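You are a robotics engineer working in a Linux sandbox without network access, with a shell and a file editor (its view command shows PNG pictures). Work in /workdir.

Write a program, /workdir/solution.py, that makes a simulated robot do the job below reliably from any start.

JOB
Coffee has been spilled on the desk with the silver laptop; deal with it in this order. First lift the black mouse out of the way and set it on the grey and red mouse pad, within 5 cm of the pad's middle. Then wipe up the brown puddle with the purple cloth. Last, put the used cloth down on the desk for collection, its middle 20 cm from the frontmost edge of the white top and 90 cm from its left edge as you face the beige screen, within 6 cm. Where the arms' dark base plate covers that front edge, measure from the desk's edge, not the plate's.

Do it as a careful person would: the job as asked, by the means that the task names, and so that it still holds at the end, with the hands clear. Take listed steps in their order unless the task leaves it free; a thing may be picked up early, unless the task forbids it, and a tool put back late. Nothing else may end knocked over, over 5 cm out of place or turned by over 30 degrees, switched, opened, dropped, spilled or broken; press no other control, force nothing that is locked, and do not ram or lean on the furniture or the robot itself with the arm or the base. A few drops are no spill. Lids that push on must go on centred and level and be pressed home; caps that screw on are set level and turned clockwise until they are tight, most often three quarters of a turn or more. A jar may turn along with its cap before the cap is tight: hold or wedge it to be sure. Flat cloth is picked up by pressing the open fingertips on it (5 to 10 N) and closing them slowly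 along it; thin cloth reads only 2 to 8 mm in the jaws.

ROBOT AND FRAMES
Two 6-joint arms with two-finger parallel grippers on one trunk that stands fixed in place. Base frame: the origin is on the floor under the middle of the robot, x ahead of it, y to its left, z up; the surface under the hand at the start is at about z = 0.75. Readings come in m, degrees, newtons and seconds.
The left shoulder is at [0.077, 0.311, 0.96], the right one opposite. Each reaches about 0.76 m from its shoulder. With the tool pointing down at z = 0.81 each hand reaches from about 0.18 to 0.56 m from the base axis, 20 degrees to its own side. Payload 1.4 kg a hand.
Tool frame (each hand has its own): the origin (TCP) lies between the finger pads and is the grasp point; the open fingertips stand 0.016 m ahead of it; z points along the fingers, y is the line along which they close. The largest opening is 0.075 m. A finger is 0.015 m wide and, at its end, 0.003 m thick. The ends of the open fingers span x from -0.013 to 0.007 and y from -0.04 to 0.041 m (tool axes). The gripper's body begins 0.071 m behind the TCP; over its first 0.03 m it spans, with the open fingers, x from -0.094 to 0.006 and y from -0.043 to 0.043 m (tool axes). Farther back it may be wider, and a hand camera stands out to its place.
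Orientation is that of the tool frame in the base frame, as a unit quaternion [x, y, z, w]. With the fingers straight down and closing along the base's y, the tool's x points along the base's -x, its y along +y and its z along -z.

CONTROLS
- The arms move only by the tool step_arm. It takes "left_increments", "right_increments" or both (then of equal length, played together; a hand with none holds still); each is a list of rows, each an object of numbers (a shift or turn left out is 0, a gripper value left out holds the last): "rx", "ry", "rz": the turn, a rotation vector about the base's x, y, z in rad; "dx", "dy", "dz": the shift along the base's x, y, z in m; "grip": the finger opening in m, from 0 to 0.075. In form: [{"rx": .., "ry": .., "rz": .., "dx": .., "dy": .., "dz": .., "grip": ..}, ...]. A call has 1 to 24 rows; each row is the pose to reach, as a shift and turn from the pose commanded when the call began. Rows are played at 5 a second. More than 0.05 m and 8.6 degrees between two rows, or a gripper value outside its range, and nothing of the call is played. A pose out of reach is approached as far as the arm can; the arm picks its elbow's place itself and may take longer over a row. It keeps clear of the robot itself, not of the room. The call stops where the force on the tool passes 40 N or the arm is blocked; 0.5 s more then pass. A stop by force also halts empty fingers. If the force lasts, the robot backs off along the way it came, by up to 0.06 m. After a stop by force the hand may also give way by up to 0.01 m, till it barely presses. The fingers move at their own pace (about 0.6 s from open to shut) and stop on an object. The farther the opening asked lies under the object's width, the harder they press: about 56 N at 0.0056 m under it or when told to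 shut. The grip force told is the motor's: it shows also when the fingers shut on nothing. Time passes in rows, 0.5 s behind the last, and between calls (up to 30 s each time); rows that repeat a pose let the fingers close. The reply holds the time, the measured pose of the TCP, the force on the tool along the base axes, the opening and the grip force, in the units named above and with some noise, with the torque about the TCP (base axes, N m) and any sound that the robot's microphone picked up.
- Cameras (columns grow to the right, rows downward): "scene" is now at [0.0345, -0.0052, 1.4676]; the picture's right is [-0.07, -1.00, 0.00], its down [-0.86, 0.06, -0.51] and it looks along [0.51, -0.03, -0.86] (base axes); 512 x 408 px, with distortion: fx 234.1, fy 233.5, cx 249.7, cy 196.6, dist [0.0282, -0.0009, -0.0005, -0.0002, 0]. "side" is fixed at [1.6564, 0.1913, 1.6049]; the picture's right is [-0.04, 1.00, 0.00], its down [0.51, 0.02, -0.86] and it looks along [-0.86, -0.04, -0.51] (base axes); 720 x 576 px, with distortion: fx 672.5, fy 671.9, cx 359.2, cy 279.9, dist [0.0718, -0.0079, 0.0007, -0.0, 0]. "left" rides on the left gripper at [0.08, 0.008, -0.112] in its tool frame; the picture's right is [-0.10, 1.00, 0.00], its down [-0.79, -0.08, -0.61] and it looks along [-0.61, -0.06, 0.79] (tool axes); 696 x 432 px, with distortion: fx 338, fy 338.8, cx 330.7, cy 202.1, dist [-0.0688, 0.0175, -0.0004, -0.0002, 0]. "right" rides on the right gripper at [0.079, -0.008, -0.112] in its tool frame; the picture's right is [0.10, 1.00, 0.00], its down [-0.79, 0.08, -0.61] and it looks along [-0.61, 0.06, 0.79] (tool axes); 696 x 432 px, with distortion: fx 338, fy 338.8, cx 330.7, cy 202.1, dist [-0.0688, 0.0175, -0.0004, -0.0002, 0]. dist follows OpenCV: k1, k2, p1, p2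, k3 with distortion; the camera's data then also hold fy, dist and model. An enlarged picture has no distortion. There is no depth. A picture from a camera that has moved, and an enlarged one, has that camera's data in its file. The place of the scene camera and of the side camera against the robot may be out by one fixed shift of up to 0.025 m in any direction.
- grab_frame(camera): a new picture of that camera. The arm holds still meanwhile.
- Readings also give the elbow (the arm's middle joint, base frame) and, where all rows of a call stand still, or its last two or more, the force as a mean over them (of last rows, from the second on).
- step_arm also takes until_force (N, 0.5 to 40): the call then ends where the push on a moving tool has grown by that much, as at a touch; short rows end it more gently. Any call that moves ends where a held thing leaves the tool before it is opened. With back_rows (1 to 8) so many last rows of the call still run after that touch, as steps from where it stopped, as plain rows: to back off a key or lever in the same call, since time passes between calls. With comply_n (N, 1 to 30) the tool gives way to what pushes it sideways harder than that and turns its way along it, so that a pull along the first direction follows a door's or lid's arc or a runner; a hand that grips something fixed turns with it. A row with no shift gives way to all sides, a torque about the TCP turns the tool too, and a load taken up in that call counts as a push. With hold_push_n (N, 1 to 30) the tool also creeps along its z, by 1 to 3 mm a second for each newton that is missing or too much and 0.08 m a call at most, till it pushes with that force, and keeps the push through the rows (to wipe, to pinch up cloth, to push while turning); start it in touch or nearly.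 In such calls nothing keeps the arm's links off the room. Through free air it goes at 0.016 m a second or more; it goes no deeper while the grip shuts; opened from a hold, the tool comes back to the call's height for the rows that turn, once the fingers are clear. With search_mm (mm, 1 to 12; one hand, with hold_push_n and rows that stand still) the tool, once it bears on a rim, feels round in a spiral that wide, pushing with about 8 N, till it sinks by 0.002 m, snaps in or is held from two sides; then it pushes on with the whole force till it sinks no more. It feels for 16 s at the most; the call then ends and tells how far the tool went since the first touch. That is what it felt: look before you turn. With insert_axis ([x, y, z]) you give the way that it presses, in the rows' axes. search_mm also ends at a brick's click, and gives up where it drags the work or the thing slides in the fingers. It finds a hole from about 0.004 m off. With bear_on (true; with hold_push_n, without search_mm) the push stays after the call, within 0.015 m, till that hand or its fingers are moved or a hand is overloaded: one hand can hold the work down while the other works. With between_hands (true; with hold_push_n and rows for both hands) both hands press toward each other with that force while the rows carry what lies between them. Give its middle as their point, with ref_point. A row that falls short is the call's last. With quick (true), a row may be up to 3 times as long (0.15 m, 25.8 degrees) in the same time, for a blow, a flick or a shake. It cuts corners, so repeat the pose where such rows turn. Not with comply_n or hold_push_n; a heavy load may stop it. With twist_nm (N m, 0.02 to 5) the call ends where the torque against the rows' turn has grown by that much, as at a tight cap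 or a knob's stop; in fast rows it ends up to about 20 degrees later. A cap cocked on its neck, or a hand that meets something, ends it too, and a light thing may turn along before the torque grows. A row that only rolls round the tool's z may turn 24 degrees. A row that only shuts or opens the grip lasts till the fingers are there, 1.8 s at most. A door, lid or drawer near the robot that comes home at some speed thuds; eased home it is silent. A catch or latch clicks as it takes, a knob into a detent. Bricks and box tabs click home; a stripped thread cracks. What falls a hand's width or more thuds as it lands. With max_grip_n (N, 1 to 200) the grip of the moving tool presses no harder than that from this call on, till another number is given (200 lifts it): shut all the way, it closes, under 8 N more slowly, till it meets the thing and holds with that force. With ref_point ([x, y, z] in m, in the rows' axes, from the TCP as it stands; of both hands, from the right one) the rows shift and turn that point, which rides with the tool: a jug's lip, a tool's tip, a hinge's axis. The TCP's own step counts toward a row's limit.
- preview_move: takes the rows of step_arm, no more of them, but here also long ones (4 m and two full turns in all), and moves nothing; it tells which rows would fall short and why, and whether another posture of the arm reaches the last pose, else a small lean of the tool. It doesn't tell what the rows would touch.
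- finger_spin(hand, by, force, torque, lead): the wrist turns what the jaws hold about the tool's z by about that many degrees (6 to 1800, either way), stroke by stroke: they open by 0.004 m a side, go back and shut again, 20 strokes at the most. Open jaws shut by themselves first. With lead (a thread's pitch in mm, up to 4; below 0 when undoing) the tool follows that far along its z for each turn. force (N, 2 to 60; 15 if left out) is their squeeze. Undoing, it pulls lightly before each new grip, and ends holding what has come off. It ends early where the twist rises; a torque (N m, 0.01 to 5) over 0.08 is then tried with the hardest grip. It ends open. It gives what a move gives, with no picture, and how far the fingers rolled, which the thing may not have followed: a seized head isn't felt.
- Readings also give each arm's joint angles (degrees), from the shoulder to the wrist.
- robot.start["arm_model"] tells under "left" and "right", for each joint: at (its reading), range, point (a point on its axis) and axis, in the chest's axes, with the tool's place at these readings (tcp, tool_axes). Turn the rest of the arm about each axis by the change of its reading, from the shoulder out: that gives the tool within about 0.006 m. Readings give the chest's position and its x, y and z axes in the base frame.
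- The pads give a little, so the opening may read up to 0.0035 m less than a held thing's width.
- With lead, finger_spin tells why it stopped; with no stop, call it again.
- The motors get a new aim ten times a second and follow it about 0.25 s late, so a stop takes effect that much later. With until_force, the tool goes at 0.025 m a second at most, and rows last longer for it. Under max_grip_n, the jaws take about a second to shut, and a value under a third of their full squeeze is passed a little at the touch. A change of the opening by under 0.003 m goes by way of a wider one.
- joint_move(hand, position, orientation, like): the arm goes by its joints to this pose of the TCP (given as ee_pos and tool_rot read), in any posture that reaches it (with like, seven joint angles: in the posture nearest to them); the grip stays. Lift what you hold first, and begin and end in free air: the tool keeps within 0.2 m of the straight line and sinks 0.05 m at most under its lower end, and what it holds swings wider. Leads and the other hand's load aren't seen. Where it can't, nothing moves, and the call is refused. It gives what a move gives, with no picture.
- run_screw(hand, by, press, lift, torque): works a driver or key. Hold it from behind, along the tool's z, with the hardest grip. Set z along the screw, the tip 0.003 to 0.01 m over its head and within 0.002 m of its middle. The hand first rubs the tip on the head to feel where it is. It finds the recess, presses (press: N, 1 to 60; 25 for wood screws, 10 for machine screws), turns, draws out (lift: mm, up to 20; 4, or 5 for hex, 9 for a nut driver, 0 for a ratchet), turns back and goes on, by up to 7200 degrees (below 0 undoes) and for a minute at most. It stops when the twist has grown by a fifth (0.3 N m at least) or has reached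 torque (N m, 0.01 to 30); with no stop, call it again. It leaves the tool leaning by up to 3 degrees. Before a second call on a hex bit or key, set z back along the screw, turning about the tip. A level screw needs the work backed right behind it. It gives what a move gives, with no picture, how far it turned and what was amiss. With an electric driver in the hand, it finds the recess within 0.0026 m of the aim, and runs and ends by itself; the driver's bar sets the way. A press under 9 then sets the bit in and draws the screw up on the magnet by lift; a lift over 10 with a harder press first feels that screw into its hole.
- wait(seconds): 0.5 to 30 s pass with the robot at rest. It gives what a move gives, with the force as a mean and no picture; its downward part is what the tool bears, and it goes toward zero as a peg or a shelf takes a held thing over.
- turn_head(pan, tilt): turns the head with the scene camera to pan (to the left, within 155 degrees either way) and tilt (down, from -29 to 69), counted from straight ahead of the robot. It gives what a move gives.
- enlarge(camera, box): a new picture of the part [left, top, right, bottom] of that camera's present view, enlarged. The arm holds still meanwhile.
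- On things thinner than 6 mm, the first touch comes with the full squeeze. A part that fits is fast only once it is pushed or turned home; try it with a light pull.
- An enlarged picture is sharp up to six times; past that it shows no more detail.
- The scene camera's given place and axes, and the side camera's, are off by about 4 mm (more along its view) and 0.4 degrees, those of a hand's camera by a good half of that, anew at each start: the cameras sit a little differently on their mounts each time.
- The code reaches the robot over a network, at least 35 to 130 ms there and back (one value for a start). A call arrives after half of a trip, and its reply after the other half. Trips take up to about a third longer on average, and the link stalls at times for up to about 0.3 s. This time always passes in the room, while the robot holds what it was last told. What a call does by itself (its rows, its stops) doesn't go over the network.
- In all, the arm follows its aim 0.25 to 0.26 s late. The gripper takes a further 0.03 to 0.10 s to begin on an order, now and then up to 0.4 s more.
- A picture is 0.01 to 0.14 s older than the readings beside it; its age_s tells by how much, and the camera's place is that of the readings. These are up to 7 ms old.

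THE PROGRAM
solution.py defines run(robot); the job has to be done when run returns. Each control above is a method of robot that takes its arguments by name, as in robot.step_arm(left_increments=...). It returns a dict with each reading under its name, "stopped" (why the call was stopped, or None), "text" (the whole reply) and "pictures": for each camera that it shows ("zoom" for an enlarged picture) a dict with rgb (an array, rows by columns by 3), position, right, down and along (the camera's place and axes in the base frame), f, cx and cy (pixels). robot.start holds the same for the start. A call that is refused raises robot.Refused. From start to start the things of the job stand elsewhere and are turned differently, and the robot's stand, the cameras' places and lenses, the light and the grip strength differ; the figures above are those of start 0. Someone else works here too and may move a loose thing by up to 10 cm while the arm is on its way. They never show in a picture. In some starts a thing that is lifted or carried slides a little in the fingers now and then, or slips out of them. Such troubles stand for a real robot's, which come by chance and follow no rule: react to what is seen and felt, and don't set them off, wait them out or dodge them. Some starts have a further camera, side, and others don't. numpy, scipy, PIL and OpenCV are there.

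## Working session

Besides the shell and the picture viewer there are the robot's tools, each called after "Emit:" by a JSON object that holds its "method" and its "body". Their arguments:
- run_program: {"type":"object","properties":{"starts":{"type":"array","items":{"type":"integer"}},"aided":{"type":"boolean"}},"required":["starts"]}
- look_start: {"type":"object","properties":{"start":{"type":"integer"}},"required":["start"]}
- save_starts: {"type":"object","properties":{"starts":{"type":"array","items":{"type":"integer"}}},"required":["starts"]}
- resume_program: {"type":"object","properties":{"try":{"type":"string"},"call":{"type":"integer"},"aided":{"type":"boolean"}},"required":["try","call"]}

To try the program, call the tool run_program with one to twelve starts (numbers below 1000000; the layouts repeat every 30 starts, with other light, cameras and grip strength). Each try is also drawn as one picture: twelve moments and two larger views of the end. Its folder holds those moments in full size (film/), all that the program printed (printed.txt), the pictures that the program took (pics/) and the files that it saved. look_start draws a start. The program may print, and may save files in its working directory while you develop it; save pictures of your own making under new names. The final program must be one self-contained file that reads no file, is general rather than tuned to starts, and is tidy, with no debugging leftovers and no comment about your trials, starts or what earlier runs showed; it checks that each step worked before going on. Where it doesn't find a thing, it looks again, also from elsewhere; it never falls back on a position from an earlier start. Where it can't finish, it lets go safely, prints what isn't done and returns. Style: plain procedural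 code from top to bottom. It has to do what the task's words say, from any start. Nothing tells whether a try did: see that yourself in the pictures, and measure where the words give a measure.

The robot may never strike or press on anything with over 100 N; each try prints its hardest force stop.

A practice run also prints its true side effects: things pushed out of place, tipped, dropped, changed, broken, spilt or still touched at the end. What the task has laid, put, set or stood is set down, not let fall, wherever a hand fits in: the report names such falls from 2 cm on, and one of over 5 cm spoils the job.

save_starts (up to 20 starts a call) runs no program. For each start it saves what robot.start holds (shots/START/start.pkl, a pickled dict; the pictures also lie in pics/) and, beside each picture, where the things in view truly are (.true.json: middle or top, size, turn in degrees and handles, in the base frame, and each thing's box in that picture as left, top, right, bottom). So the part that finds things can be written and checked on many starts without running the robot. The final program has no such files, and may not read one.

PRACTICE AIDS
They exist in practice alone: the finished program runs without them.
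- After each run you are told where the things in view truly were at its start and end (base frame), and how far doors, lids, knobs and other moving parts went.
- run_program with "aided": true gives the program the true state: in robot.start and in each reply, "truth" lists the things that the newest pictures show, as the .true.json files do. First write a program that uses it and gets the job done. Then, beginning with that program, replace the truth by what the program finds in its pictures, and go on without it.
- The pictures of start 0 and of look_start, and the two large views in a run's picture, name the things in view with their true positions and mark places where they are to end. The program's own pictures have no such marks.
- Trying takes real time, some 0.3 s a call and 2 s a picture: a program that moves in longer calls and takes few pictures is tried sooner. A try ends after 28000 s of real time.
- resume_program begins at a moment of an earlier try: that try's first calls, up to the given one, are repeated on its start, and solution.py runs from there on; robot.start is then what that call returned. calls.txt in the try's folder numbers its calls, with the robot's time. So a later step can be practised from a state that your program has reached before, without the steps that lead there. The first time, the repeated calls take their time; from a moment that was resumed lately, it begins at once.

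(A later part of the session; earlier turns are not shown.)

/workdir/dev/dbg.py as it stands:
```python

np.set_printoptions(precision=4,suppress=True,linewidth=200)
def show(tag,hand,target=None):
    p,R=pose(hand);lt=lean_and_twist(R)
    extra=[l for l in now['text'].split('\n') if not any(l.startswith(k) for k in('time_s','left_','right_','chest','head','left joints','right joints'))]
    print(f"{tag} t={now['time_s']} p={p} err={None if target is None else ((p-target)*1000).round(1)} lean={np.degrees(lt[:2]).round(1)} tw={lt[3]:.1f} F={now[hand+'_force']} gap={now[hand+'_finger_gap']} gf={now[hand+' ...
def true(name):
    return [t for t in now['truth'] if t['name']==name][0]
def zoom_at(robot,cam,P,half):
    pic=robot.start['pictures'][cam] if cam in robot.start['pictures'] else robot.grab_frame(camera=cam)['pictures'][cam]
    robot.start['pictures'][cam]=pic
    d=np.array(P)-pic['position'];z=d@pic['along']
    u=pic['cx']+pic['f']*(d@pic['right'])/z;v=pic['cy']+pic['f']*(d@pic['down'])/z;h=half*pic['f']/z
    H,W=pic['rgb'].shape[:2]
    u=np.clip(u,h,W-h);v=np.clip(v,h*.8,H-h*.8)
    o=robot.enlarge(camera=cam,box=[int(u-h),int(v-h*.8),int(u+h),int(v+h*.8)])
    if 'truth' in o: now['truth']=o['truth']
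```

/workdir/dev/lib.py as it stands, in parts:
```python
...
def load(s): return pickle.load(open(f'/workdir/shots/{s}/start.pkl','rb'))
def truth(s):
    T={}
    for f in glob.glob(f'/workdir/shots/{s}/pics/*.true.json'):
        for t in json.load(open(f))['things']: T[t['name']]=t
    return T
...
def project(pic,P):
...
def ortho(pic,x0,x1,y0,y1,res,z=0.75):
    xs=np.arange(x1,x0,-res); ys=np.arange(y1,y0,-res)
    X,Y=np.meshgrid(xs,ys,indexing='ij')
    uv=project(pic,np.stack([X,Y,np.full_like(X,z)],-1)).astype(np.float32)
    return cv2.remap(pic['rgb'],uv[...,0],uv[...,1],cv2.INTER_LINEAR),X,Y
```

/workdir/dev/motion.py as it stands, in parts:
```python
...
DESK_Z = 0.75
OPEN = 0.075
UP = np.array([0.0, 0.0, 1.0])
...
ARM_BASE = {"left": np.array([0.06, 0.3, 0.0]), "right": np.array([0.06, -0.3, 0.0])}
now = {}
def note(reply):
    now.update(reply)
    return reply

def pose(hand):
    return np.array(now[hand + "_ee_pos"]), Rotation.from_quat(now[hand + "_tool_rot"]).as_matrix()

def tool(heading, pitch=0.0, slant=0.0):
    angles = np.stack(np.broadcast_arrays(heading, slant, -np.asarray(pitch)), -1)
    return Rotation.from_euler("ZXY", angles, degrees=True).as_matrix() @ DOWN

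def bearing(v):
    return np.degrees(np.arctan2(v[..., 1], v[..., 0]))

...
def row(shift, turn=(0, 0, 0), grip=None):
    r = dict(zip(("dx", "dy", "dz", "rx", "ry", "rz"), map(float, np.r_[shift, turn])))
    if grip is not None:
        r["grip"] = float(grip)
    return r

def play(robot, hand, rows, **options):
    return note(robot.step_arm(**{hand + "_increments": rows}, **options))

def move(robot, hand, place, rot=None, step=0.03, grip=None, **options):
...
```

View /tmp/m.png

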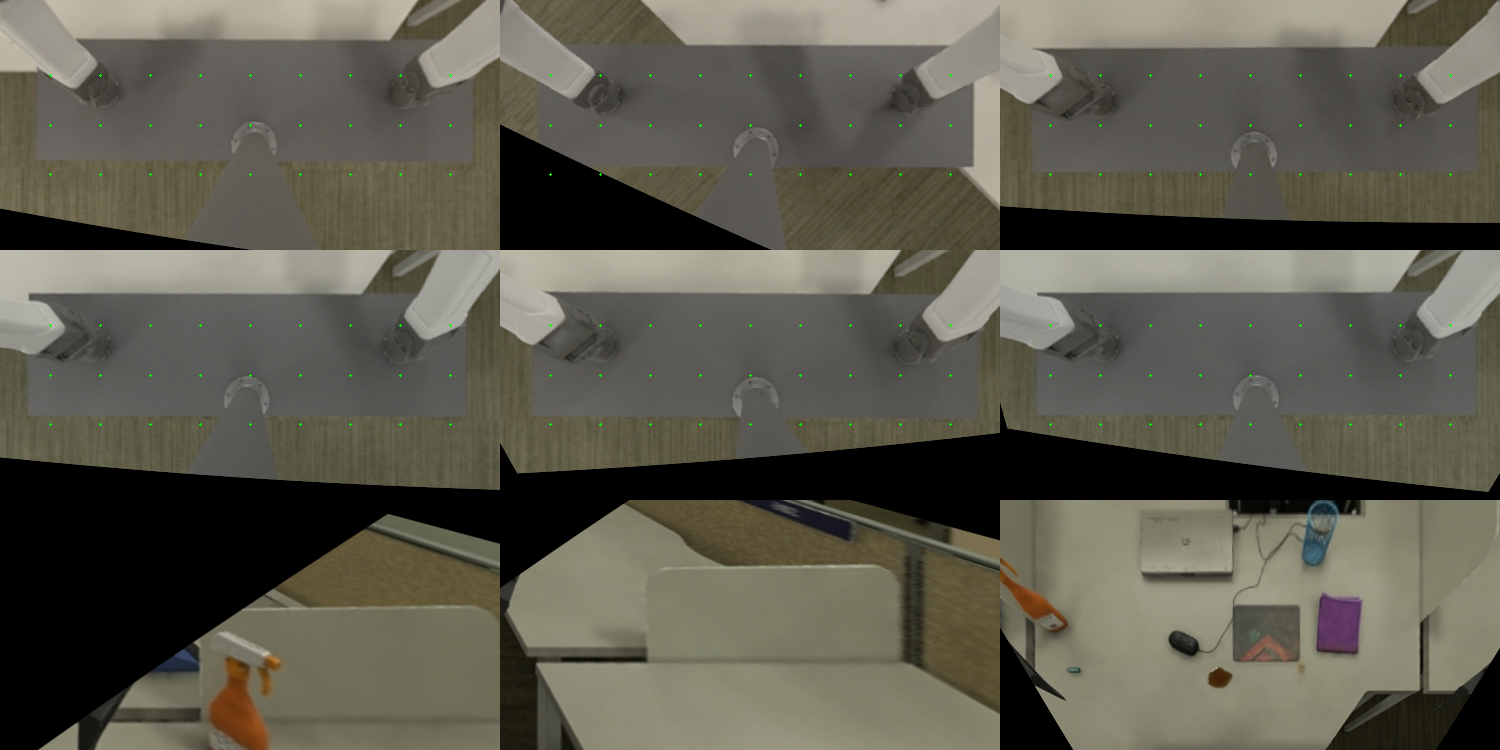

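```bash
cd /workdir/dev; cat > cal.py <<'E'
from lib import *
from scipy.optimize import least_squares
from scipy import ndimage
np.set_printoptions(precision=4,suppress=True,linewidth=200)
def rays(pic,uv):
    K=np.array([[pic['f'],0,pic['cx']],[0,pic.get('fy',pic['f']),pic['cy']],[0,0,1]])
    n=cv2.undistortPoints(np.asarray(uv,np.float64).reshape(-1,1,2),K,np.array(pic.get('dist',np.zeros(5)),float)).reshape(-1,2)
    return n[:,:1]*pic['right']+n[:,1:]*pic['down']+pic['along']
def hit(pic,uv,z):
    r=rays(pic,uv);return pic['position']+r*((z-pic['position'][2])/r[:,2])[:,None]
def corr(pic,e):
    A=np.stack([pic['right'],pic['down'],pic['along']],1)@Rot.from_rotvec(e[3:]).as_matrix()
    return dict(pic,position=pic['position']+e[:3],right=A[:,0],down=A[:,1],along=A[:,2])
def outline(pic,z=0.9):
    im,X,Y=ortho(pic,-0.14,0.22,-0.49,0.49,0.002,z)
    valid=im.sum(2)>0
    f=cv2.GaussianBlur(im.astype(np.float32),(0,0),1.0)
    lum=f.mean(2);blue=f[...,2]/(lum+1e-3)
    core=(abs(X-0.07)<0.05)&(abs(Y)<0.2)
    m=(blue>np.median(blue[core])-0.11)&(lum<1.7*np.median(lum[core]))
    m=ndimage.binary_opening(m,iterations=2)
    lab,n=ndimage.label(m);m=ndimage.binary_fill_holes(lab==np.bincount(lab[core]).argmax())
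    b=m&~ndimage.binary_erosion(m)&ndimage.binary_erosion(valid,iterations=4)
    return project(pic,np.stack([X[b],Y[b],0*X[b]+z],1)),m
def plate_res(pic,uv,e,P):
    q=hit(corr(pic,e),uv,P[3])
    return np.max([P[0]-q[:,0],q[:,0]-P[1],abs(q[:,1])-P[2]],0)
def calib(pic,uv,P):
    e=np.zeros(6)
    for sc in (0.02,0.008,0.003,0.0015):
        def f(e):
            r=plate_res(pic,uv,e,P)/sc
            return np.r_[r/np.sqrt(1+r*r)*0.5,e[:3]/0.015,e[3:]/0.005]
        e=least_squares(f,e,x_scale=0.01).x
    return e,(abs(plate_res(pic,uv,e,P))<0.002).mean()
def pad_pts(pic,T):
    C=np.array(T['mouse pad']['own_corners']);c=C.mean(0);u=C[3]-C[0];u/=np.linalg.norm(u);v=np.cross([0,0,1],u)
    im,X,Y=ortho(pic,c[0]-.22,c[0]+.22,c[1]-.22,c[1]+.22,0.001,0.752)
    g=im[...,1].astype(float);desk=np.percentile(g,80)
    m=g<desk*0.78;dark=ndimage.binary_dilation(g<desk*0.3,iterations=8)
    m=ndimage.binary_opening(m,iterations=5)
    b=m&~ndimage.binary_erosion(m)&~dark
    q=np.stack([X[b],Y[b],0*X[b]+0.752],1)
    d=np.maximum(abs((q-c)@u)-.111,abs((q-c)@v)-.1325)
    return project(pic,q[abs(d)<0.035][::3]),c,u,v
if __name__=='__main__':
    D=[];ms=[]
    for s in range(20):
        pic=load(s)['pictures']['scene'];uv,m=outline(pic);ms.append(m*255)
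        D.append((pic,uv[::3],pad_pts(pic,truth(s))))
    cv2.imwrite('/tmp/m.png',cv2.resize(np.vstack([np.hstack(ms[i:i+4]) for i in range(0,20,4)]).astype(np.uint8),None,fx=.5,fy=.5))
    P=np.array([-0.075,0.155,0.415,0.9]);E=[calib(p,uv,P)[0] for p,uv,_ in D]
    def padres(p,e,pp,S):
        q=hit(corr(p,e),pp[0],0.752)-pp[1];return np.maximum(abs(q@pp[2])-S[0],abs(q@pp[3])-S[1])
    x=np.r_[P,.111,.1325,np.ravel(E)]
    for sc in (0.006,0.002):
        def F(x):
            o=[]
            for i,(p,uv,pp) in enumerate(D):
                e=x[6+6*i:12+6*i]
                r=np.r_[plate_res(p,uv,e,x[:4]),padres(p,e,pp,x[4:6])]/sc
                o+=[r/np.sqrt(1+r*r),e[:3]/0.012,e[3:]/0.005]
            return np.concatenate(o)
        x=least_squares(F,x,x_scale=0.01,max_nfev=15).x;print(x[:6])
    for i,(p,uv,pp) in enumerate(D):
        e,fr=calib(p,uv,x[:4]);et=x[6+6*i:12+6*i]
        px=project(corr(p,et),pp[1][None])
        print(i,(et*1000).round(1),(e*1000).round(1),round(fr,2),'raw',((hit(p,px,.752)[0]-pp[1])*1000).round(1)[:2],'cal',((hit(corr(p,e),px,.752)[0]-pp[1])*1000).round(1)[:2])
    np.save('camerr.npy',x[6:].reshape(-1,6))
E
time python3 cal.py
```

```text
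[-0.0706  0.141   0.3812  0.9347  0.1113  0.1319]
[-0.0755  0.1539  0.4136  0.8866  0.1107  0.131 ]
0 [ -7.8   7.6 -16.2   0.   -0.2   1.1] [ -7.6   7.6 -16.5  -0.2   0.2   1.2] 0.82 raw [22.1 -8.9] cal [-0.4 -0.3]
1 [-10.2  -3.7 -10.   -4.1   1.8  -1.1] [-12.3  -5.1  -9.9  -0.8   0.2  -0.1] 0.72 raw [24.3  3.2] cal [ 2.3 -0.6]
2 [ 2.8 -6.7 -7.9 -2.1 -0.2  0.3] [ 1.3 -3.3 -6.8  0.7  0.9 -2.8] 0.72 raw [5.7 5.8] cal [1.9 2.4]
3 [-10.4   6.4  -7.5   1.2  -4.   -2.2] [-9.3  6.1 -7.2 -0.6 -3.9 -1.8] 0.71 raw [ 14.8 -10.8] cal [-0.7 -0.2]
4 [ 9.  15.  -4.9 -9.2  8.7 -5. ] [ 1.9 15.5 -4.4  2.3  3.7 -4.4] 0.7 raw [  9.3 -13.8] cal [8.2 0. ]
5 [  9.3  -4.1 -13.3   0.8  -7.6   2.6] [  8.6  -2.1 -13.3   1.9  -4.9   1.5] 0.76 raw [ 0.5 -4.5] cal [ 0.7 -0.4]
6 [-12.5  -2.9  -3.8   4.1  -0.6   0.1] [-9.3 -2.9 -4.3 -1.   0.3 -0.4] 0.72 raw [10.6  2.8] cal [-3.7 -0.3]
7 [  9.6   5.1 -19.2  -2.9  -1.2   4.4] [  7.7   6.4 -19.    0.6  -0.2   3.6] 0.74 raw [11.2 -6.8] cal [2.6 0.3]
8 [-5.5 -5.8 -1.3  4.8  0.4  2.8] [-2.9 -3.2 -1.3  0.3  2.7  0.1] 0.79 raw [0.8 7. ] cal [-3.   1.4]
9 [  0.7 -11.2  -9.5  -3.6  -6.1   0.7] [-1.  -6.8 -9.7 -0.2 -1.8 -0. ] 0.76 raw [10.8  6.1] cal [1.8 0.8]
10 [-10.3  -9.6 -11.    2.9   0.9   1.1] [-8.4 -9.  -9.9 -0.6  0.3  0. ] 0.72 raw [15.7 10.4] cal [-1.3  1.6]
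11 [-7.8  3.8 -8.7 -9.2 -2.9 -1.9] [-12.8   2.   -8.5  -0.5  -3.3  -0.9] 0.75 raw [26.3 -6.2] cal [ 5.3 -1. ]
12 [ -2.1 -10.7 -19.   -3.4  -1.5  -1.8] [ -4.4  -6.4 -15.2  -0.1  -1.3  -3.1] 0.79 raw [21.   6.4] cal [4.2 3. ]
13 [ -0.5   9.  -18.3   0.8  -3.5  -6.5] [  0.4   9.3 -18.2  -0.6  -3.   -6.5] 0.79 raw [ 14.6 -14.3] cal [-0.6 -0.2]
14 [ -5.3   7.7 -11.5   3.2  -4.1   2.9] [ -3.3  10.2 -10.9   0.3  -1.8   1.2] 0.78 raw [ 10.6 -10.9] cal [-1.3  1.3]
15 [-8.2 -7.  -8.3  2.8  1.1 -0.9] [-6.3 -5.7 -8.4 -0.5  1.9 -2. ] 0.85 raw [11.9  7.8] cal [-2.2  0.7]
16 [  6.   -0.7 -16.6  -5.5  -5.8   1.6] [  2.    1.5 -16.3   0.9  -3.    0.6] 0.81 raw [16.  -5.8] cal [ 4.4 -0.3]
17 [-8.3 -1.5 -9.9  1.  -5.3 -3.4] [-7.2  0.2 -9.9 -0.4 -3.3 -4.5] 0.76 raw [14.3 -4. ] cal [-1.   0.5]
18 [ -0.3  -9.1 -11.9  -4.8  -3.6  13.9] [ -3.3  -2.7 -11.6  -0.4   2.3   9.4] 0.8 raw [17.2  6.8] cal [3.2 1.6]
19 [  1.2   3.4 -13.    4.6  -1.8  -1.8] [  3.5   5.8 -11.5   0.2  -2.3  -3.9] 0.76 raw [ 4.2 -5.1] cal [-1.7  3.7]
real	0m14.979s
user	0m19.540s
sys	0m0.648s
```

View /tmp/m.png

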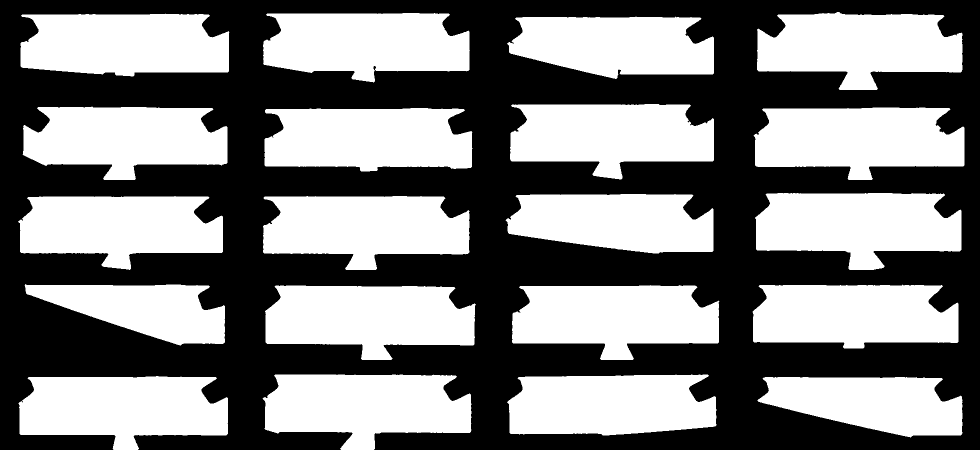

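```bash
cd /workdir/dev; cat >> motion.py <<'E'

def flat(angle):
    a = np.radians(angle)
    return np.stack([np.cos(a), np.sin(a), 0 * a], -1)

def in_reach(hand, place, rot, stretch=0.502):
    wrist = place - rot @ np.array([0.044, 0.0, 0.1663]) - ARM_BASE[hand]
    out = flat(bearing(wrist))
    pitch = np.arctan2((rot[..., 2] * out).sum(-1), -rot[..., 2, 2])
    ahead = (wrist * out).sum(-1) - 0.02 - 0.074 * np.sin(pitch)
    above = wrist[..., 2] + 0.074 * np.cos(pitch) - 0.96
    inward = -np.cos(pitch)[..., None] * out - np.sin(pitch)[..., None] * UP
    roll = np.arctan2((rot[..., 1] * inward).sum(-1), (rot[..., 0] * inward).sum(-1))
    return (np.hypot(ahead, above) < stretch) & (np.abs(roll) < np.radians(108))

def reach(robot, hand, place, rot=None, within=0.004, tries=3, **options):
    for _ in range(tries):
        move(robot, hand, place, rot, **options)
        if np.linalg.norm(pose(hand)[0] - place) < within:
            break

def park(robot, hand):
    heading = 28 if hand == "left" else -28
    move(robot, hand, ARM_BASE[hand] + 0.22 * flat(heading) + 1.0 * UP, tool(heading), step=0.033)

def plan_mouse(mouse, axis, goal):
    flip, pitch, slant, along = [g.ravel() for g in np.meshgrid(
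        [0, 180], np.arange(-30, 46, 5.0), np.arange(-28, 29, 4.0), [-0.012, 0, 0.012])]
    best = None
    for hand in ARM_BASE:
        rot = tool(axis + flip, pitch, slant)
        height = 0.018 + 0.036 * np.abs(np.sin(np.radians(slant)))
        offset = along[:, None] * flat(axis + flip) + height[:, None] * UP
        cost = np.abs(slant) + slant**2 / 25 + 0.1 * np.abs(pitch) + 0.5*np.maximum(pitch-35,0) + 250 * np.abs(along)
        toward = bearing(goal - ARM_BASE[hand])
        turn, short, tip = [g.ravel() for g in np.meshgrid(np.arange(-110, 111, 10.0), np.arange(0, 0.2, 0.005), [0, 4, 8])]
        tipped = Rotation.from_rotvec(np.radians(tip)[:, None] * flat(toward - 90)).as_matrix()
        for i in np.flatnonzero(in_reach(hand, mouse + offset, rot)):
            if best and cost[i] > best["cost"]:
                continue
            end_rot = tipped @ tool(toward + turn, pitch[i], slant[i])
            end = goal - short[:, None] * flat(toward) + along[i] * flat(toward + turn) + height[i] * UP
            swing = np.abs((toward + turn - axis - flip[i] + 180) % 360 - 180)
            total = cost[i] + 500 * short + 1500 * np.maximum(short - 0.02, 0) + 1.2 * tip + 0.02 * swing
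            camera = (end + end_rot @ [0.088, 0, -0.122])[:, 2] - DESK_Z
            total[~in_reach(hand, end, end_rot) | (camera < 0.036)] = np.inf
            j = total.argmin()
            if total[j] < (best["cost"] if best else np.inf):
                best = dict(cost=total[j], hand=hand, rot=rot[i], offset=offset[i], end=end[j], end_rot=end_rot[j],
                            info=np.array([(axis+flip[i]+180)%360-180, pitch[i], slant[i], along[i], turn[j], short[j], tip[j]]))
    return best
E
cat > t1.py <<'E'
from lib import truth
from motion import *
import time
np.set_printoptions(precision=3,suppress=True,linewidth=200)
for s in range(20):
    T=truth(s);t=time.time()
    b=plan_mouse(np.r_[T['mouse']['centre'][:2],.75],T['mouse']['yaw']+90,np.r_[T['mouse pad']['centre'][:2],.753])
    print(s,b and (b['hand'],round(b['cost'],1),b['info']),round(time.time()-t,1))
E
python3 t1.py
```

```text
0 ('left', np.float64(19.4), array([66.   , 45.   ,  0.   , -0.012,  0.   ,  0.01 ,  0.   ])) 1.6
1 ('left', np.float64(42.6), array([-79.   ,  45.   ,   4.   ,  -0.012, -10.   ,   0.025,   4.   ])) 2.7
2 ('left', np.float64(11.3), array([-62.,  40.,   4.,   0., -20.,   0.,   0.])) 0.1
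3 ('left', np.float64(6.8), array([-10.,  40.,   0.,   0.,  10.,   0.,   0.])) 0.1
4 ('left', np.float64(48.6), array([-60.   ,  45.   ,  20.   ,  -0.012, -20.   ,   0.   ,   0.   ])) 0.0
5 ('left', np.float64(46.4), array([ 48.   ,  40.   , -20.   ,  -0.012,  40.   ,   0.   ,   0.   ])) 0.1
6 ('left', np.float64(16.1), array([79., 45., -4.,  0., 10.,  0.,  0.])) 0.6
7 ('left', np.float64(19.1), array([50.   , 45.   ,  0.   , -0.012,  0.   ,  0.01 ,  0.   ])) 0.2
8 ('left', np.float64(9.8), array([23., 45.,  0.,  0., 40.,  0.,  0.])) 0.1
9 ('left', np.float64(6.6), array([-16.,  40.,   0.,   0.,  10.,   0.,   0.])) 0.0
10 ('left', np.float64(8.7), array([85., 40.,  0.,  0., 10.,  0.,  0.])) 2.2
11 ('left', np.float64(3.5), array([-52.,  35.,   0.,   0., -20.,   0.,   0.])) 0.5
12 ('left', np.float64(12.5), array([-49.   ,  45.   ,   0.   ,  -0.012, -10.   ,   0.   ,   0.   ])) 0.3
13 ('left', np.float64(3.7), array([ 1., 35.,  0.,  0., 20.,  0.,  0.])) 0.7
14 ('left', np.float64(8.0), array([53., 40.,  0.,  0., 10.,  0.,  0.])) 1.2
15 ('left', np.float64(27.7), array([-82.   ,  40.   ,  12.   ,  -0.012, -30.   ,   0.   ,   0.   ])) 1.0
16 ('left', np.float64(17.8), array([-46.   ,  45.   ,   0.   ,  -0.012,   0.   ,   0.01 ,   0.   ])) 0.2
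17 ('left', np.float64(17.2), array([75.   , 35.   , -4.   ,  0.   , 20.   ,  0.005,  4.   ])) 0.8
18 ('left', np.float64(10.7), array([57., 45.,  0.,  0., 30.,  0.,  0.])) 0.2
19 ('left', np.float64(23.5), array([68.   , 45.   , -4.   , -0.012, 20.   ,  0.   ,  4.   ])) 0.8
```

```bash
cd /workdir/dev; sed -i 's/for i in np.flatnonzero(in_reach(hand, mouse + offset, rot)):/for i in sorted(np.flatnonzero(in_reach(hand, mouse + offset, rot)), key=cost.item):/' motion.py
cat > e2.py <<'E'

def pic(robot,cam):
    import json
    o=robot.grab_frame(camera=cam);now['truth']=o['truth']
    if cam in ARM_BASE: print('PIC',json.dumps(dict(pos=now[cam+'_ee_pos'],rot=now[cam+'_tool_rot'],q=now[cam+'_joint angles'],mouse=[t for t in o['truth'] if t['name']=='mouse'])))
def run(robot):
    note(robot.start)
    m=true('mouse');pad=true('mouse pad')
    park(robot,'left');show('park','left');park(robot,'right');show('park','right')
    note(robot.turn_head(pan=0,tilt=66));del robot.start['pictures']['scene']
    zoom_at(robot,'scene',[0.55,0.03,.75],0.62)
    zoom_at(robot,'scene',m['centre'],0.15)
    m=true('mouse')
    c=np.r_[m['centre'][:2],.75]
    b=plan_mouse(c,m['yaw']+90,np.r_[pad['centre'][:2],.753]);h=b['hand'];R=b['rot'];print(b['info'])
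    g=c+b['offset']
    t=g-0.09*R[:,2]+0.015*UP;reach(robot,h,t,R,within=0.008);show('pre1',h,t);pic(robot,h)
    t=g-0.05*R[:,2];reach(robot,h,t,R,within=0.002,step=0.015);show('pre2',h,t);pic(robot,h)
    reach(robot,h,g,R,within=0.003,step=0.012,tries=2);show('at',h,g);pic(robot,h)
    zoom_at(robot,'side',c,0.2)
    play(robot,h,[row([0,0,0],grip=0)]*2,max_grip_n=30);show('shut',h,g);pic(robot,h)
    t=pose(h)[0]+0.035*UP;reach(robot,h,t,step=0.012,within=0.008);show('lift',h,t);pic(robot,h)
    t=b['end']+0.035*UP;reach(robot,h,t,b['end_rot'],step=0.025,within=0.008);show('carry',h,t);pic(robot,h)
    t=b['end']-0.006*UP;move(robot,h,t,b['end_rot'],step=0.008);show('set',h,t);pic(robot,h)
    zoom_at(robot,'side',t,0.2)
    play(robot,h,[row([0,0,0],grip=OPEN)]*2);show('open',h,t)
    t=pose(h)[0]-0.06*pose(h)[1][:,2]+0.04*UP;move(robot,h,t,step=0.015);show('back',h,t)
    t=np.array([0.52,0.25,0.9]);move(robot,h,t,tool(0,15));show('away',h,t)
    zoom_at(robot,'scene',pad['centre'],0.2)
    note(robot.turn_head(pan=55,tilt=55));pic(robot,'scene')
E
cat motion.py dbg.py e2.py > ../solution.py
```

```text
(no output)
```

Emit:
{"method": "run_program", "body": {"starts": [1,4,5,13], "aided": true}}

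```text
start 1: the program ran to its end; ended at 38 s after 34 calls; force stops 0; side effects: none; picture: runs/005_start1/film.png
truly, at the start (base frame, m): mouse middle [0.554, 0.248, 0.768], turned -169.0 degrees; mouse pad middle [0.643, -0.104, 0.751], its own corners [[0.538, 0.023, 0.752], [0.538, -0.23, 0.752], [0.749, -0.23, 0.752], [0.749, 0.022, 0.752]], 100% lying open; purple cloth middle [0.672, -0.383, 0.757], its own corners [[0.772, -0.468, 0.752], [0.774, -0.463, 0.755], [0.773, -0.459, 0.759], [0.76, -0.468, 0.763]], 26% lying open; desk front strip top [0.296, 0.245, 0.75], turned -90.0 degrees; USB stick middle [0.5, 0.644, 0.754], turned 0.0 degrees; right mouse button middle [0.545, 0.214, 0.773], turned to -0.0 degrees (shut 0.0, open 2.0); scroll wheel middle [0.56, 0.217, 0.774], turned to 0.0 degrees (shut 0.0, open 360.0); left mouse button middle [0.573, 0.219, 0.774], turned to -0.0 degrees (shut 0.0, open 2.0)
truly, at the end (base frame, m): mouse middle [0.627, -0.09, 0.77], turned -134.0 degrees; mouse pad middle [0.643, -0.104, 0.751], its own corners [[0.538, 0.023, 0.752], [0.538, -0.23, 0.752], [0.749, -0.23, 0.752], [0.749, 0.022, 0.752]], 100% lying open; purple cloth middle [0.672, -0.383, 0.757], its own corners [[0.772, -0.468, 0.752], [0.774, -0.463, 0.755], [0.773, -0.459, 0.759], [0.76, -0.468, 0.763]], 26% lying open; desk front strip top [0.296, 0.245, 0.75], turned -90.0 degrees; left mouse button middle [0.659, -0.103, 0.776], turned to -0.0 degrees (shut 0.0, open 2.0); scroll wheel middle [0.649, -0.112, 0.777], turned to 0.0 degrees (shut 0.0, open 360.0); right mouse button middle [0.639, -0.123, 0.775], turned to -0.0 degrees (shut 0.0, open 2.0); USB stick middle [0.5, 0.644, 0.754], turned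 0.0 degrees
truly, parts that move: right mouse button turns from 0 (shut) to 2 (open) degrees: -0 at the start, -0 to -0 on the way, -0 at the end; scroll wheel turns from 0 (shut) to 360 (open) degrees: 0 at the start, 0 to 0 on the way, 0 at the end; left mouse button turns from 0 (shut) to 2 (open) degrees: -0 at the start, -0 to -0 on the way, -0 at the end; surface cleaner bottle trigger turns from 0 (shut) to 20 (open) degrees: -0 at the start, -0 to -0 on the way, -0 at the end; laptop lid turns from 0 (shut) to 130 (open) degrees: -0 at the start, -0 to -0 on the way, -0 at the end
": [0.75, 0.786]}]}
at t=19.3 p=[0.5531 0.2596 0.7706] err=[ 1.4 -0.2  0.1] lean=[-43.5 -12. ] tw=-80.7 F=[-7.8, -0.2, 1.5] gap=0.0748 gf=0.0 stop=None []
PIC {"pos": [0.5531, 0.2596, 0.7706], "rot": [0.598, 0.704, -0.216, 0.317], "q": [-5.2, 54.3, 0.0, 78.5, 37.3, 45.8, -81.9], "mouse": [{"name": "mouse", "centre": [0.554, 0.248, 0.768], "size": [0.063, 0.117, 0.036], "yaw": -169.0, "tilt": 0, "foot_top_z": [0.75, 0.786]}]}
shut t=21.0 p=[0.5525 0.2594 0.7706] err=[ 0.8 -0.4  0.1] lean=[-43.5 -11.6] tw=-80.7 F=[-4.3, -1.0, 2.0] gap=0.0622 gf=26.6 stop=None []
PIC {"pos": [0.5525, 0.2594, 0.7706], "rot": [0.598, 0.704, -0.218, 0.315], "q": [-5.2, 54.3, 0.0, 78.4, 37.5, 45.8, -81.8], "mouse": [{"name": "mouse", "centre": [0.554, 0.248, 0.768], "size": [0.063, 0.117, 0.036], "yaw": -169.0, "tilt": 0, "foot_top_z": [0.75, 0.786]}]}
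lift t=23.1 p=[0.5517 0.26   0.8048] err=[-0.8  0.6 -0.8] lean=[-43.2 -10.1] tw=-79.8 F=[-0.5, 0.0, -3.0] gap=0.0622 gf=25.7 stop=None []
PIC {"pos": [0.5517, 0.26, 0.8048], "rot": [0.594, 0.71, -0.227, 0.302], "q": [-5.1, 52.0, 0.0, 73.8, 46.3, 46.2, -81.8], "mouse": [{"name": "mouse", "centre": [0.553, 0.249, 0.801], "size": [0.063, 0.117, 0.036], "yaw": -169.0, "tilt": 2, "foot_top_z": [0.781, 0.821]}]}
carry t=27.5 p=[ 0.6134 -0.079   0.8017] err=[-0.5  2.3 -6.8] lean=[-31.  -37.1] tw=-46.2 F=[-0.5, 1.6, 0.2] gap=0.0622 gf=26.0 stop=None []
PIC {"pos": [0.6134, -0.079, 0.8017], "rot": [0.358, 0.839, -0.118, 0.392], "q": [34.0, 72.9, 0.0, 40.8, 18.2, 85.6, -10.2], "mouse": [{"name": "mouse", "centre": [0.623, -0.083, 0.795], "size": [0.063, 0.117, 0.036], "yaw": -134.0, "tilt": 4, "foot_top_z": [0.773, 0.818]}]}
set t=29.1 p=[ 0.6167 -0.0852  0.7801] err=[ 2.8 -3.9 12.6] lean=[-32.2 -38.5] tw=-46.3 F=[5.5, -3.2, 0.7] gap=0.0622 gf=26.6 stop=None []
PIC {"pos": [0.6167, -0.0852, 0.7801], "rot": [0.356, 0.833, -0.122, 0.406], "q": [34.3, 75.2, 0.0, 42.3, 12.4, 85.7, -10.0], "mouse": [{"name": "mouse", "centre": [0.626, -0.09, 0.775], "size": [0.063, 0.117, 0.036], "yaw": -134.0, "tilt": 5, "foot_top_z": [0.75, 0.799]}]}
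open t=30.3 p=[ 0.6169 -0.0861  0.7799] err=[ 3.  -4.8 12.4] lean=[-32.3 -38.9] tw=-46.2 F=[2.5, -2.0, 1.7] gap=0.0749 gf=0.1 stop=None []
back t=32.3 p=[ 0.5806 -0.0578  0.8424] err=[ -0.7  -1.3 -15.6] lean=[-31.8 -38.2] tw=-46.1 F=[7.2, -6.0, -0.3] gap=0.0749 gf=0.1 stop=None []
away t=36.0 p=[0.5177 0.2461 0.9064] err=[-2.3 -3.9  6.4] lean=[ -0.6 -15.3] tw=-0.8 F=[-2.9, 0.3, -1.5] gap=0.0749 gf=0.1 stop=None []

start 4: the program ran to its end; ended at 38 s after 34 calls; force stops 0; side effects: none; picture: runs/005_start4/film.png
truly, at the start (base frame, m): mouse middle [0.693, 0.055, 0.768], turned 30.0 degrees; mouse pad middle [0.594, -0.104, 0.751], its own corners [[0.609, 0.06, 0.752], [0.43, -0.119, 0.752], [0.579, -0.267, 0.752], [0.757, -0.089, 0.752]], 100% lying open; purple cloth middle [0.416, -0.322, 0.757], its own corners [[0.427, -0.453, 0.752], [0.432, -0.45, 0.755], [0.434, -0.447, 0.759], [0.419, -0.444, 0.763]], 26% lying open; desk front strip top [0.595, 0.388, 0.75], turned -135.0 degrees; left mouse button middle [0.666, 0.076, 0.774], turned to -0.0 degrees (shut 0.0, open 2.0); scroll wheel middle [0.678, 0.082, 0.774], turned to -0.0 degrees (shut 0.0, open 360.0); right mouse button middle [0.69, 0.09, 0.773], turned to -0.0 degrees (shut 0.0, open 2.0)
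truly, at the end (base frame, m): mouse middle [0.624, -0.111, 0.77], turned 30.0 degrees; mouse pad middle [0.594, -0.104, 0.751], its own corners [[0.609, 0.06, 0.752], [0.43, -0.119, 0.752], [0.579, -0.267, 0.752], [0.757, -0.089, 0.752]], 100% lying open; purple cloth middle [0.416, -0.322, 0.757], its own corners [[0.427, -0.453, 0.752], [0.432, -0.45, 0.755], [0.434, -0.447, 0.759], [0.419, -0.444, 0.763]], 26% lying open; desk front strip top [0.595, 0.388, 0.75], turned -135.0 degrees; right mouse button middle [0.621, -0.077, 0.775], turned to -0.0 degrees (shut 0.0, open 2.0); scroll wheel middle [0.608, -0.085, 0.777], turned to 0.0 degrees (shut 0.0, open 360.0); left mouse button middle [0.597, -0.091, 0.776], turned to -0.0 degrees (shut 0.0, open 2.0)
truly, parts that move: left mouse button turns from 0 (shut) to 2 (open) degrees: -0 at the start, -0 to 0.3 on the way, -0 at the end; scroll wheel turns from 0 (shut) to 360 (open) degrees: -0 at the start, -0 to -0 on the way, 0 at the end; right mouse button turns from 0 (shut) to 2 (open) degrees: -0 at the start, -0 to -0 on the way, -0 at the end; laptop lid turns from 0 (shut) to 130 (open) degrees: -0 at the start, -0 to -0 on the way, -0 at the end
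 0.786]}]}
at t=17.4 p=[0.6881 0.0659 0.7813] err=[1.1 0.5 1. ] lean=[-32.2 -36.7] tw=-68.3 F=[-9.8, 3.1, 2.1] gap=0.0749 gf=0.1 stop=None []
PIC {"pos": [0.6881, 0.0659, 0.7813], "rot": [0.511, 0.753, -0.051, 0.41], "q": [18.8, 73.4, 0.0, 45.2, 14.8, 73.3, -42.3], "mouse": [{"name": "mouse", "centre": [0.698, 0.055, 0.768], "size": [0.063, 0.117, 0.036], "yaw": 31.0, "tilt": 0, "foot_top_z": [0.75, 0.786]}]}
shut t=19.6 p=[0.6943 0.0645 0.7886] err=[ 7.3 -0.9  8.3] lean=[-32.5 -38.3] tw=-68.7 F=[-12.4, 3.9, 3.2] gap=0.0367 gf=0.2 stop=None ['heard: click, click, click']
PIC {"pos": [0.6943, 0.0645, 0.7886], "rot": [0.511, 0.747, -0.044, 0.422], "q": [18.8, 73.3, 0.0, 44.6, 13.8, 73.7, -42.6], "mouse": [{"name": "mouse", "centre": [0.725, 0.051, 0.768], "size": [0.063, 0.117, 0.036], "yaw": 26.0, "tilt": 0, "foot_top_z": [0.75, 0.786]}]}
lift t=22.8 p=[0.7001 0.0631 0.85  ] err=[ 5.8 -1.4 26.4] lean=[-32.5 -38.7] tw=-68.6 F=[4.1, -1.4, -0.4] gap=0.0206 gf=26.9 stop=None []
PIC {"pos": [0.7001, 0.0631, 0.85], "rot": [0.51, 0.747, -0.042, 0.425], "q": [18.8, 71.6, 0.0, 34.1, 25.8, 73.8, -42.6], "mouse": [{"name": "mouse", "centre": [0.731, 0.047, 0.826], "size": [0.063, 0.117, 0.036], "yaw": 27.0, "tilt": 0, "foot_top_z": [0.807, 0.844]}]}
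carry t=26.0 p=[ 0.5889 -0.0944  0.8187] err=[ 1.4 -0.5  0.4] lean=[-29.9 -38. ] tw=-65.5 F=[-3.9, 2.9, 0.3] gap=0.0206 gf=26.6 stop=None []
PIC {"pos": [0.5889, -0.0944, 0.8187], "rot": [0.493, 0.767, -0.039, 0.408], "q": [38.5, 65.9, 0.0, 51.7, 14.1, 90.3, -27.1], "mouse": [{"name": "mouse", "centre": [0.62, -0.107, 0.793], "size": [0.063, 0.117, 0.036], "yaw": 30.0, "tilt": 2, "foot_top_z": [0.773, 0.813]}]}
set t=27.8 p=[ 0.5922 -0.0981  0.794 ] err=[ 4.7 -4.2 16.7] lean=[-31.  -39.7] tw=-65.4 F=[-4.9, 3.6, 4.0] gap=0.0206 gf=26.9 stop=None []
PIC {"pos": [0.5922, -0.0981, 0.794], "rot": [0.489, 0.761, -0.039, 0.424], "q": [38.7, 68.3, 0.0, 54.1, 7.3, 90.5, -27.1], "mouse": [{"name": "mouse", "centre": [0.624, -0.111, 0.77], "size": [0.063, 0.117, 0.036], "yaw": 30.0, "tilt": 0, "foot_top_z": [0.752, 0.789]}]}
open t=29.4 p=[ 0.5921 -0.0983  0.7941] err=[ 4.6 -4.4 16.8] lean=[-31.  -39.7] tw=-65.4 F=[-1.6, 2.3, 2.0] gap=0.075 gf=0.1 stop=None []
back t=31.4 p=[ 0.5556 -0.0705  0.8536] err=[ -0.1  -0.7 -18.7] lean=[-30.6 -38.9] tw=-65.6 F=[9.7, -6.2, -2.2] gap=0.075 gf=0.0 stop=None []
away t=36.0 p=[0.5174 0.249  0.9079] err=[-2.6 -1.   7.9] lean=[  0.1 -15.2] tw=-0.3 F=[-4.5, -0.9, -1.4] gap=0.075 gf=0.0 stop=None []

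start 5: the program ran to its end; ended at 37 s after 33 calls; force stops 0; side effects: mouse was dragged, not carried; picture: runs/005_start5/film.png
truly, at the start (base frame, m): mouse middle [0.69, 0.159, 0.768], turned -42.0 degrees; mouse pad middle [0.593, -0.104, 0.751], its own corners [[0.488, 0.023, 0.752], [0.488, -0.23, 0.752], [0.699, -0.23, 0.752], [0.699, 0.022, 0.752]], 100% lying open; purple cloth middle [0.622, -0.383, 0.757], its own corners [[0.722, -0.468, 0.752], [0.724, -0.463, 0.755], [0.723, -0.459, 0.759], [0.71, -0.468, 0.763]], 26% lying open; desk front strip top [0.246, 0.245, 0.75], turned -90.0 degrees; USB stick middle [0.45, 0.644, 0.754], turned 0.0 degrees; surface cleaner bottle trigger middle [0.641, 0.671, 0.93], turned to -0.0 degrees (shut 0.0, open 20.0)
truly, at the end (base frame, m): mouse middle [0.727, 0.154, 0.768], turned -32.0 degrees; mouse pad middle [0.593, -0.104, 0.751], its own corners [[0.488, 0.023, 0.752], [0.488, -0.23, 0.752], [0.699, -0.23, 0.752], [0.699, 0.022, 0.752]], 100% lying open; purple cloth middle [0.622, -0.383, 0.757], its own corners [[0.722, -0.468, 0.752], [0.724, -0.463, 0.755], [0.723, -0.459, 0.759], [0.71, -0.468, 0.763]], 26% lying open; desk front strip top [0.246, 0.245, 0.75], turned -90.0 degrees; left mouse button middle [0.732, 0.188, 0.774], turned to -0.0 degrees (shut 0.0, open 2.0); scroll wheel middle [0.743, 0.18, 0.774], turned to -0.0 degrees (shut 0.0, open 360.0); right mouse button middle [0.756, 0.173, 0.773], turned to -0.0 degrees (shut 0.0, open 2.0); USB stick middle [0.45, 0.644, 0.754], turned 0.0 degrees; laptop lid middle [0.927, 0.2, 0.768], turned to -0.0 degrees (shut 0.0, open 130.0); laptop middle [0.927, 0.2, 0.757], turned -90.0 degrees
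truly, parts that move: surface cleaner bottle trigger turns from 0 (shut) to 20 (open) degrees: -0 at the start, -0 to -0 on the way, -0 at the end; left mouse button turns from 0 (shut) to 2 (open) degrees: -0 at the start, -0 to -0 on the way, -0 at the end; scroll wheel turns from 0 (shut) to 360 (open) degrees: 0 at the start, 0 to 0 on the way, -0 at the end; right mouse button turns from 0 (shut) to 2 (open) degrees: -0 at the start, -0 to -0 on the way, -0 at the end; laptop lid turns from 0 (shut) to 130 (open) degrees: -0 at the start, -0 to -0 on the way, -0 at the end
 [-0.43, 0.822, -0.011, 0.375], "q": [17.8, 71.4, 0.0, 45.1, 28.6, 118.7, 63.8], "mouse": [{"name": "mouse", "centre": [0.69, 0.159, 0.768], "size": [0.063, 0.117, 0.036], "yaw": -42.0, "tilt": 0, "foot_top_z": [0.75, 0.786]}]}
shut t=17.1 p=[0.6922 0.1433 0.7936] err=[10.2 -6.8 13.3] lean=[ 18.4 -42.3] tw=56.0 F=[1.3, -1.9, 2.3] gap=0.0331 gf=0.7 stop=stopped in row 1 (left hand): the held thing left the tool; the commanded pose is now the measured one ['stopped in row 1 (left hand): the held thing left the tool; the commanded pose is now the measured one']
PIC {"pos": [0.6922, 0.1433, 0.7936], "rot": [-0.432, 0.812, -0.031, 0.39], "q": [17.8, 71.7, 0.0, 43.3, 27.2, 118.4, 63.9], "mouse": [{"name": "mouse", "centre": [0.725, 0.152, 0.768], "size": [0.063, 0.117, 0.036], "yaw": -32.0, "tilt": 0, "foot_top_z": [0.75, 0.786]}]}
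lift t=20.8 p=[0.6845 0.1455 0.8066] err=[ -7.7   2.2 -22. ] lean=[ 18.5 -40.7] tw=55.4 F=[11.6, -4.1, -1.2] gap=0.0001 gf=41.9 stop=None []
PIC {"pos": [0.6845, 0.1455, 0.8066], "rot": [-0.43, 0.819, -0.022, 0.38], "q": [17.8, 69.6, 0.0, 43.6, 30.6, 118.2, 63.9], "mouse": [{"name": "mouse", "centre": [0.727, 0.154, 0.768], "size": [0.063, 0.117, 0.036], "yaw": -32.0, "tilt": 0, "foot_top_z": [0.75, 0.786]}]}
carry t=26.2 p=[ 0.5818 -0.1048  0.8191] err=[ 0.8 -0.2  0.8] lean=[-14.4 -41.7] tw=10.4 F=[-12.1, 9.3, 1.4] gap=0.0001 gf=42.5 stop=None []
PIC {"pos": [0.5818, -0.1048, 0.8191], "rot": [-0.084, 0.923, -0.154, 0.342], "q": [38.6, 70.9, 0.0, 38.8, 27.8, 103.4, 43.7], "mouse": [{"name": "mouse", "centre": [0.727, 0.154, 0.768], "size": [0.063, 0.117, 0.036], "yaw": -32.0, "tilt": 0, "foot_top_z": [0.75, 0.786]}]}
set t=28.3 p=[ 0.5818 -0.1061  0.7801] err=[ 0.8 -1.5  2.8] lean=[-14.6 -41.8] tw=10.3 F=[4.1, -3.6, 0.7] gap=0.0001 gf=42.7 stop=None []
PIC {"pos": [0.5818, -0.1061, 0.7801], "rot": [-0.083, 0.923, -0.156, 0.343], "q": [38.7, 73.9, 0.0, 42.0, 21.6, 103.5, 43.7], "mouse": [{"name": "mouse", "centre": [0.727, 0.154, 0.768], "size": [0.063, 0.117, 0.036], "yaw": -32.0, "tilt": 0, "foot_top_z": [0.75, 0.786]}]}
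open t=30.1 p=[ 0.5839 -0.115   0.7862] err=[  2.9 -10.4   8.9] lean=[-16.6 -42.8] tw=10.0 F=[-0.1, -1.1, 1.4] gap=0.0743 gf=0.0 stop=None []
back t=32.1 p=[ 0.542  -0.0906  0.8455] err=[ -1.7   8.8 -22.4] lean=[-14.6 -40.9] tw=9.5 F=[7.0, -5.2, -1.4] gap=0.0745 gf=0.1 stop=None []
away t=35.4 p=[0.5166 0.2494 0.9109] err=[-3.4 -0.6 10.9] lean=[  0.  -15.6] tw=-0.0 F=[-11.4, 1.6, -2.6] gap=0.0745 gf=0.1 stop=None []

start 13: the program ran to its end; ended at 32 s after 33 calls; force stops 0; side effects: none; picture: runs/005_start13/film.png
truly, at the start (base frame, m): mouse middle [0.468, 0.28, 0.768], turned -89.0 degrees; mouse pad middle [0.593, -0.004, 0.751], its own corners [[0.488, 0.123, 0.752], [0.488, -0.13, 0.752], [0.699, -0.13, 0.752], [0.699, 0.122, 0.752]], 100% lying open; purple cloth middle [0.622, -0.283, 0.757], its own corners [[0.722, -0.368, 0.752], [0.724, -0.363, 0.755], [0.723, -0.359, 0.759], [0.71, -0.368, 0.763]], 26% lying open; desk front strip top [0.246, 0.345, 0.75], turned -90.0 degrees; USB stick middle [0.45, 0.744, 0.754], turned 0.0 degrees; left mouse button middle [0.499, 0.294, 0.774], turned to -0.0 degrees (shut 0.0, open 2.0); scroll wheel middle [0.499, 0.281, 0.774], turned to 0.0 degrees (shut 0.0, open 360.0); right mouse button middle [0.5, 0.266, 0.773], turned to -0.0 degrees (shut 0.0, open 2.0); surface cleaner bottle trigger middle [0.641, 0.771, 0.93], turned to -0.0 degrees (shut 0.0, open 20.0); surface cleaner bottle middle [0.63, 0.8, 0.862], turned 110.0 degrees
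truly, at the end (base frame, m): mouse middle [0.599, -0.005, 0.77], turned -99.0 degrees; mouse pad middle [0.593, -0.004, 0.751], its own corners [[0.488, 0.123, 0.752], [0.488, -0.13, 0.752], [0.699, -0.13, 0.752], [0.699, 0.122, 0.752]], 100% lying open; purple cloth middle [0.622, -0.283, 0.757], its own corners [[0.722, -0.368, 0.752], [0.724, -0.363, 0.755], [0.723, -0.359, 0.759], [0.71, -0.368, 0.763]], 26% lying open; desk front strip top [0.246, 0.345, 0.75], turned -90.0 degrees; left mouse button middle [0.632, 0.003, 0.776], turned to -0.0 degrees (shut 0.0, open 2.0); scroll wheel middle [0.629, -0.009, 0.777], turned to -0.0 degrees (shut 0.0, open 360.0); right mouse button middle [0.627, -0.024, 0.775], turned to -0.0 degrees (shut 0.0, open 2.0); laptop lid middle [0.927, 0.3, 0.768], turned to -0.0 degrees (shut 0.0, open 130.0); laptop middle [0.927, 0.3, 0.757], turned -90.0 degrees
truly, parts that move: left mouse button turns from 0 (shut) to 2 (open) degrees: -0 at the start, -0 to -0 on the way, -0 at the end; scroll wheel turns from 0 (shut) to 360 (open) degrees: 0 at the start, 0 to 0 on the way, -0 at the end; right mouse button turns from 0 (shut) to 2 (open) degrees: -0 at the start, -0 to -0 on the way, -0 at the end; surface cleaner bottle trigger turns from 0 (shut) to 20 (open) degrees: -0 at the start, -0 to -0 on the way, -0 at the end; laptop lid turns from 0 (shut) to 130 (open) degrees: -0 at the start, -0 to -0 on the way, -0 at the end
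89.0, "tilt": 0, "foot_top_z": [0.75, 0.786]}]}
at t=14.1 p=[0.465  0.2799 0.7688] err=[-3.  -0.1  0.8] lean=[  0.8 -34.5] tw=1.0 F=[-7.6, -0.6, 7.0] gap=0.0749 gf=0.1 stop=None []
PIC {"pos": [0.465, 0.2799, 0.7688], "rot": [-0.008, 0.955, 0.004, 0.297], "q": [3.6, 29.4, 0.0, 126.1, -10.1, 92.8, 3.7], "mouse": [{"name": "mouse", "centre": [0.468, 0.28, 0.768], "size": [0.063, 0.117, 0.036], "yaw": -89.0, "tilt": 0, "foot_top_z": [0.75, 0.786]}]}
shut t=15.9 p=[0.4699 0.2805 0.7691] err=[1.9 0.5 1.1] lean=[  0.9 -35.2] tw=1.1 F=[-2.8, -1.0, 3.6] gap=0.062 gf=26.3 stop=None []
PIC {"pos": [0.4699, 0.2805, 0.7691], "rot": [-0.009, 0.953, 0.005, 0.302], "q": [3.5, 30.0, 0.0, 125.5, -10.5, 92.9, 3.7], "mouse": [{"name": "mouse", "centre": [0.472, 0.279, 0.768], "size": [0.063, 0.117, 0.036], "yaw": -88.0, "tilt": 0, "foot_top_z": [0.75, 0.786]}]}
lift t=18.2 p=[0.4702 0.2804 0.8035] err=[ 0.3 -0.1 -0.6] lean=[  1.  -33.2] tw=1.0 F=[-0.2, -0.3, -4.0] gap=0.062 gf=25.5 stop=None []
PIC {"pos": [0.4702, 0.2804, 0.8035], "rot": [-0.008, 0.958, 0.006, 0.286], "q": [3.5, 24.8, 0.0, 121.7, 0.4, 92.8, 3.7], "mouse": [{"name": "mouse", "centre": [0.471, 0.279, 0.802], "size": [0.063, 0.117, 0.036], "yaw": -88.0, "tilt": 2, "foot_top_z": [0.782, 0.822]}]}
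carry t=22.3 p=[ 0.5921 -0.0058  0.8053] err=[-0.9 -1.8 -0.7] lean=[ -5.9 -34.2] tw=-9.7 F=[-0.5, 0.3, -0.9] gap=0.062 gf=26.5 stop=None []
PIC {"pos": [0.5921, -0.0058, 0.8053], "rot": [0.081, 0.951, -0.026, 0.297], "q": [31.9, 69.8, 0.0, 38.9, 38.5, 102.4, 18.6], "mouse": [{"name": "mouse", "centre": [0.594, -0.002, 0.801], "size": [0.063, 0.117, 0.036], "yaw": -99.0, "tilt": 1, "foot_top_z": [0.782, 0.82]}]}
set t=24.2 p=[ 0.597  -0.0084  0.7746] err=[ 4.  -4.4  9.6] lean=[ -6.6 -35.3] tw=-9.5 F=[3.7, -2.9, 1.6] gap=0.062 gf=26.3 stop=None []
PIC {"pos": [0.597, -0.0084, 0.7746], "rot": [0.079, 0.948, -0.031, 0.307], "q": [31.9, 72.0, 0.0, 42.2, 31.7, 102.4, 18.6], "mouse": [{"name": "mouse", "centre": [0.599, -0.005, 0.77], "size": [0.063, 0.117, 0.036], "yaw": -99.0, "tilt": 0, "foot_top_z": [0.752, 0.789]}]}
open t=25.6 p=[ 0.5971 -0.0085  0.7741] err=[ 4.1 -4.5  9.1] lean=[ -6.6 -35.5] tw=-9.5 F=[1.3, 0.5, 1.4] gap=0.0749 gf=0.1 stop=None []
back t=27.6 p=[0.5608 0.0013 0.8446] err=[ -1.6   3.4 -18. ] lean=[ -6.  -34.2] tw=-10.0 F=[-0.8, 1.4, -1.6] gap=0.0749 gf=0.1 stop=None []
away t=30.1 p=[0.5167 0.2481 0.9034] err=[-3.3 -1.9  3.4] lean=[  0.9 -15.2] tw=0.7 F=[1.0, -1.0, -1.1] gap=0.0749 gf=0.0 stop=None []
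```

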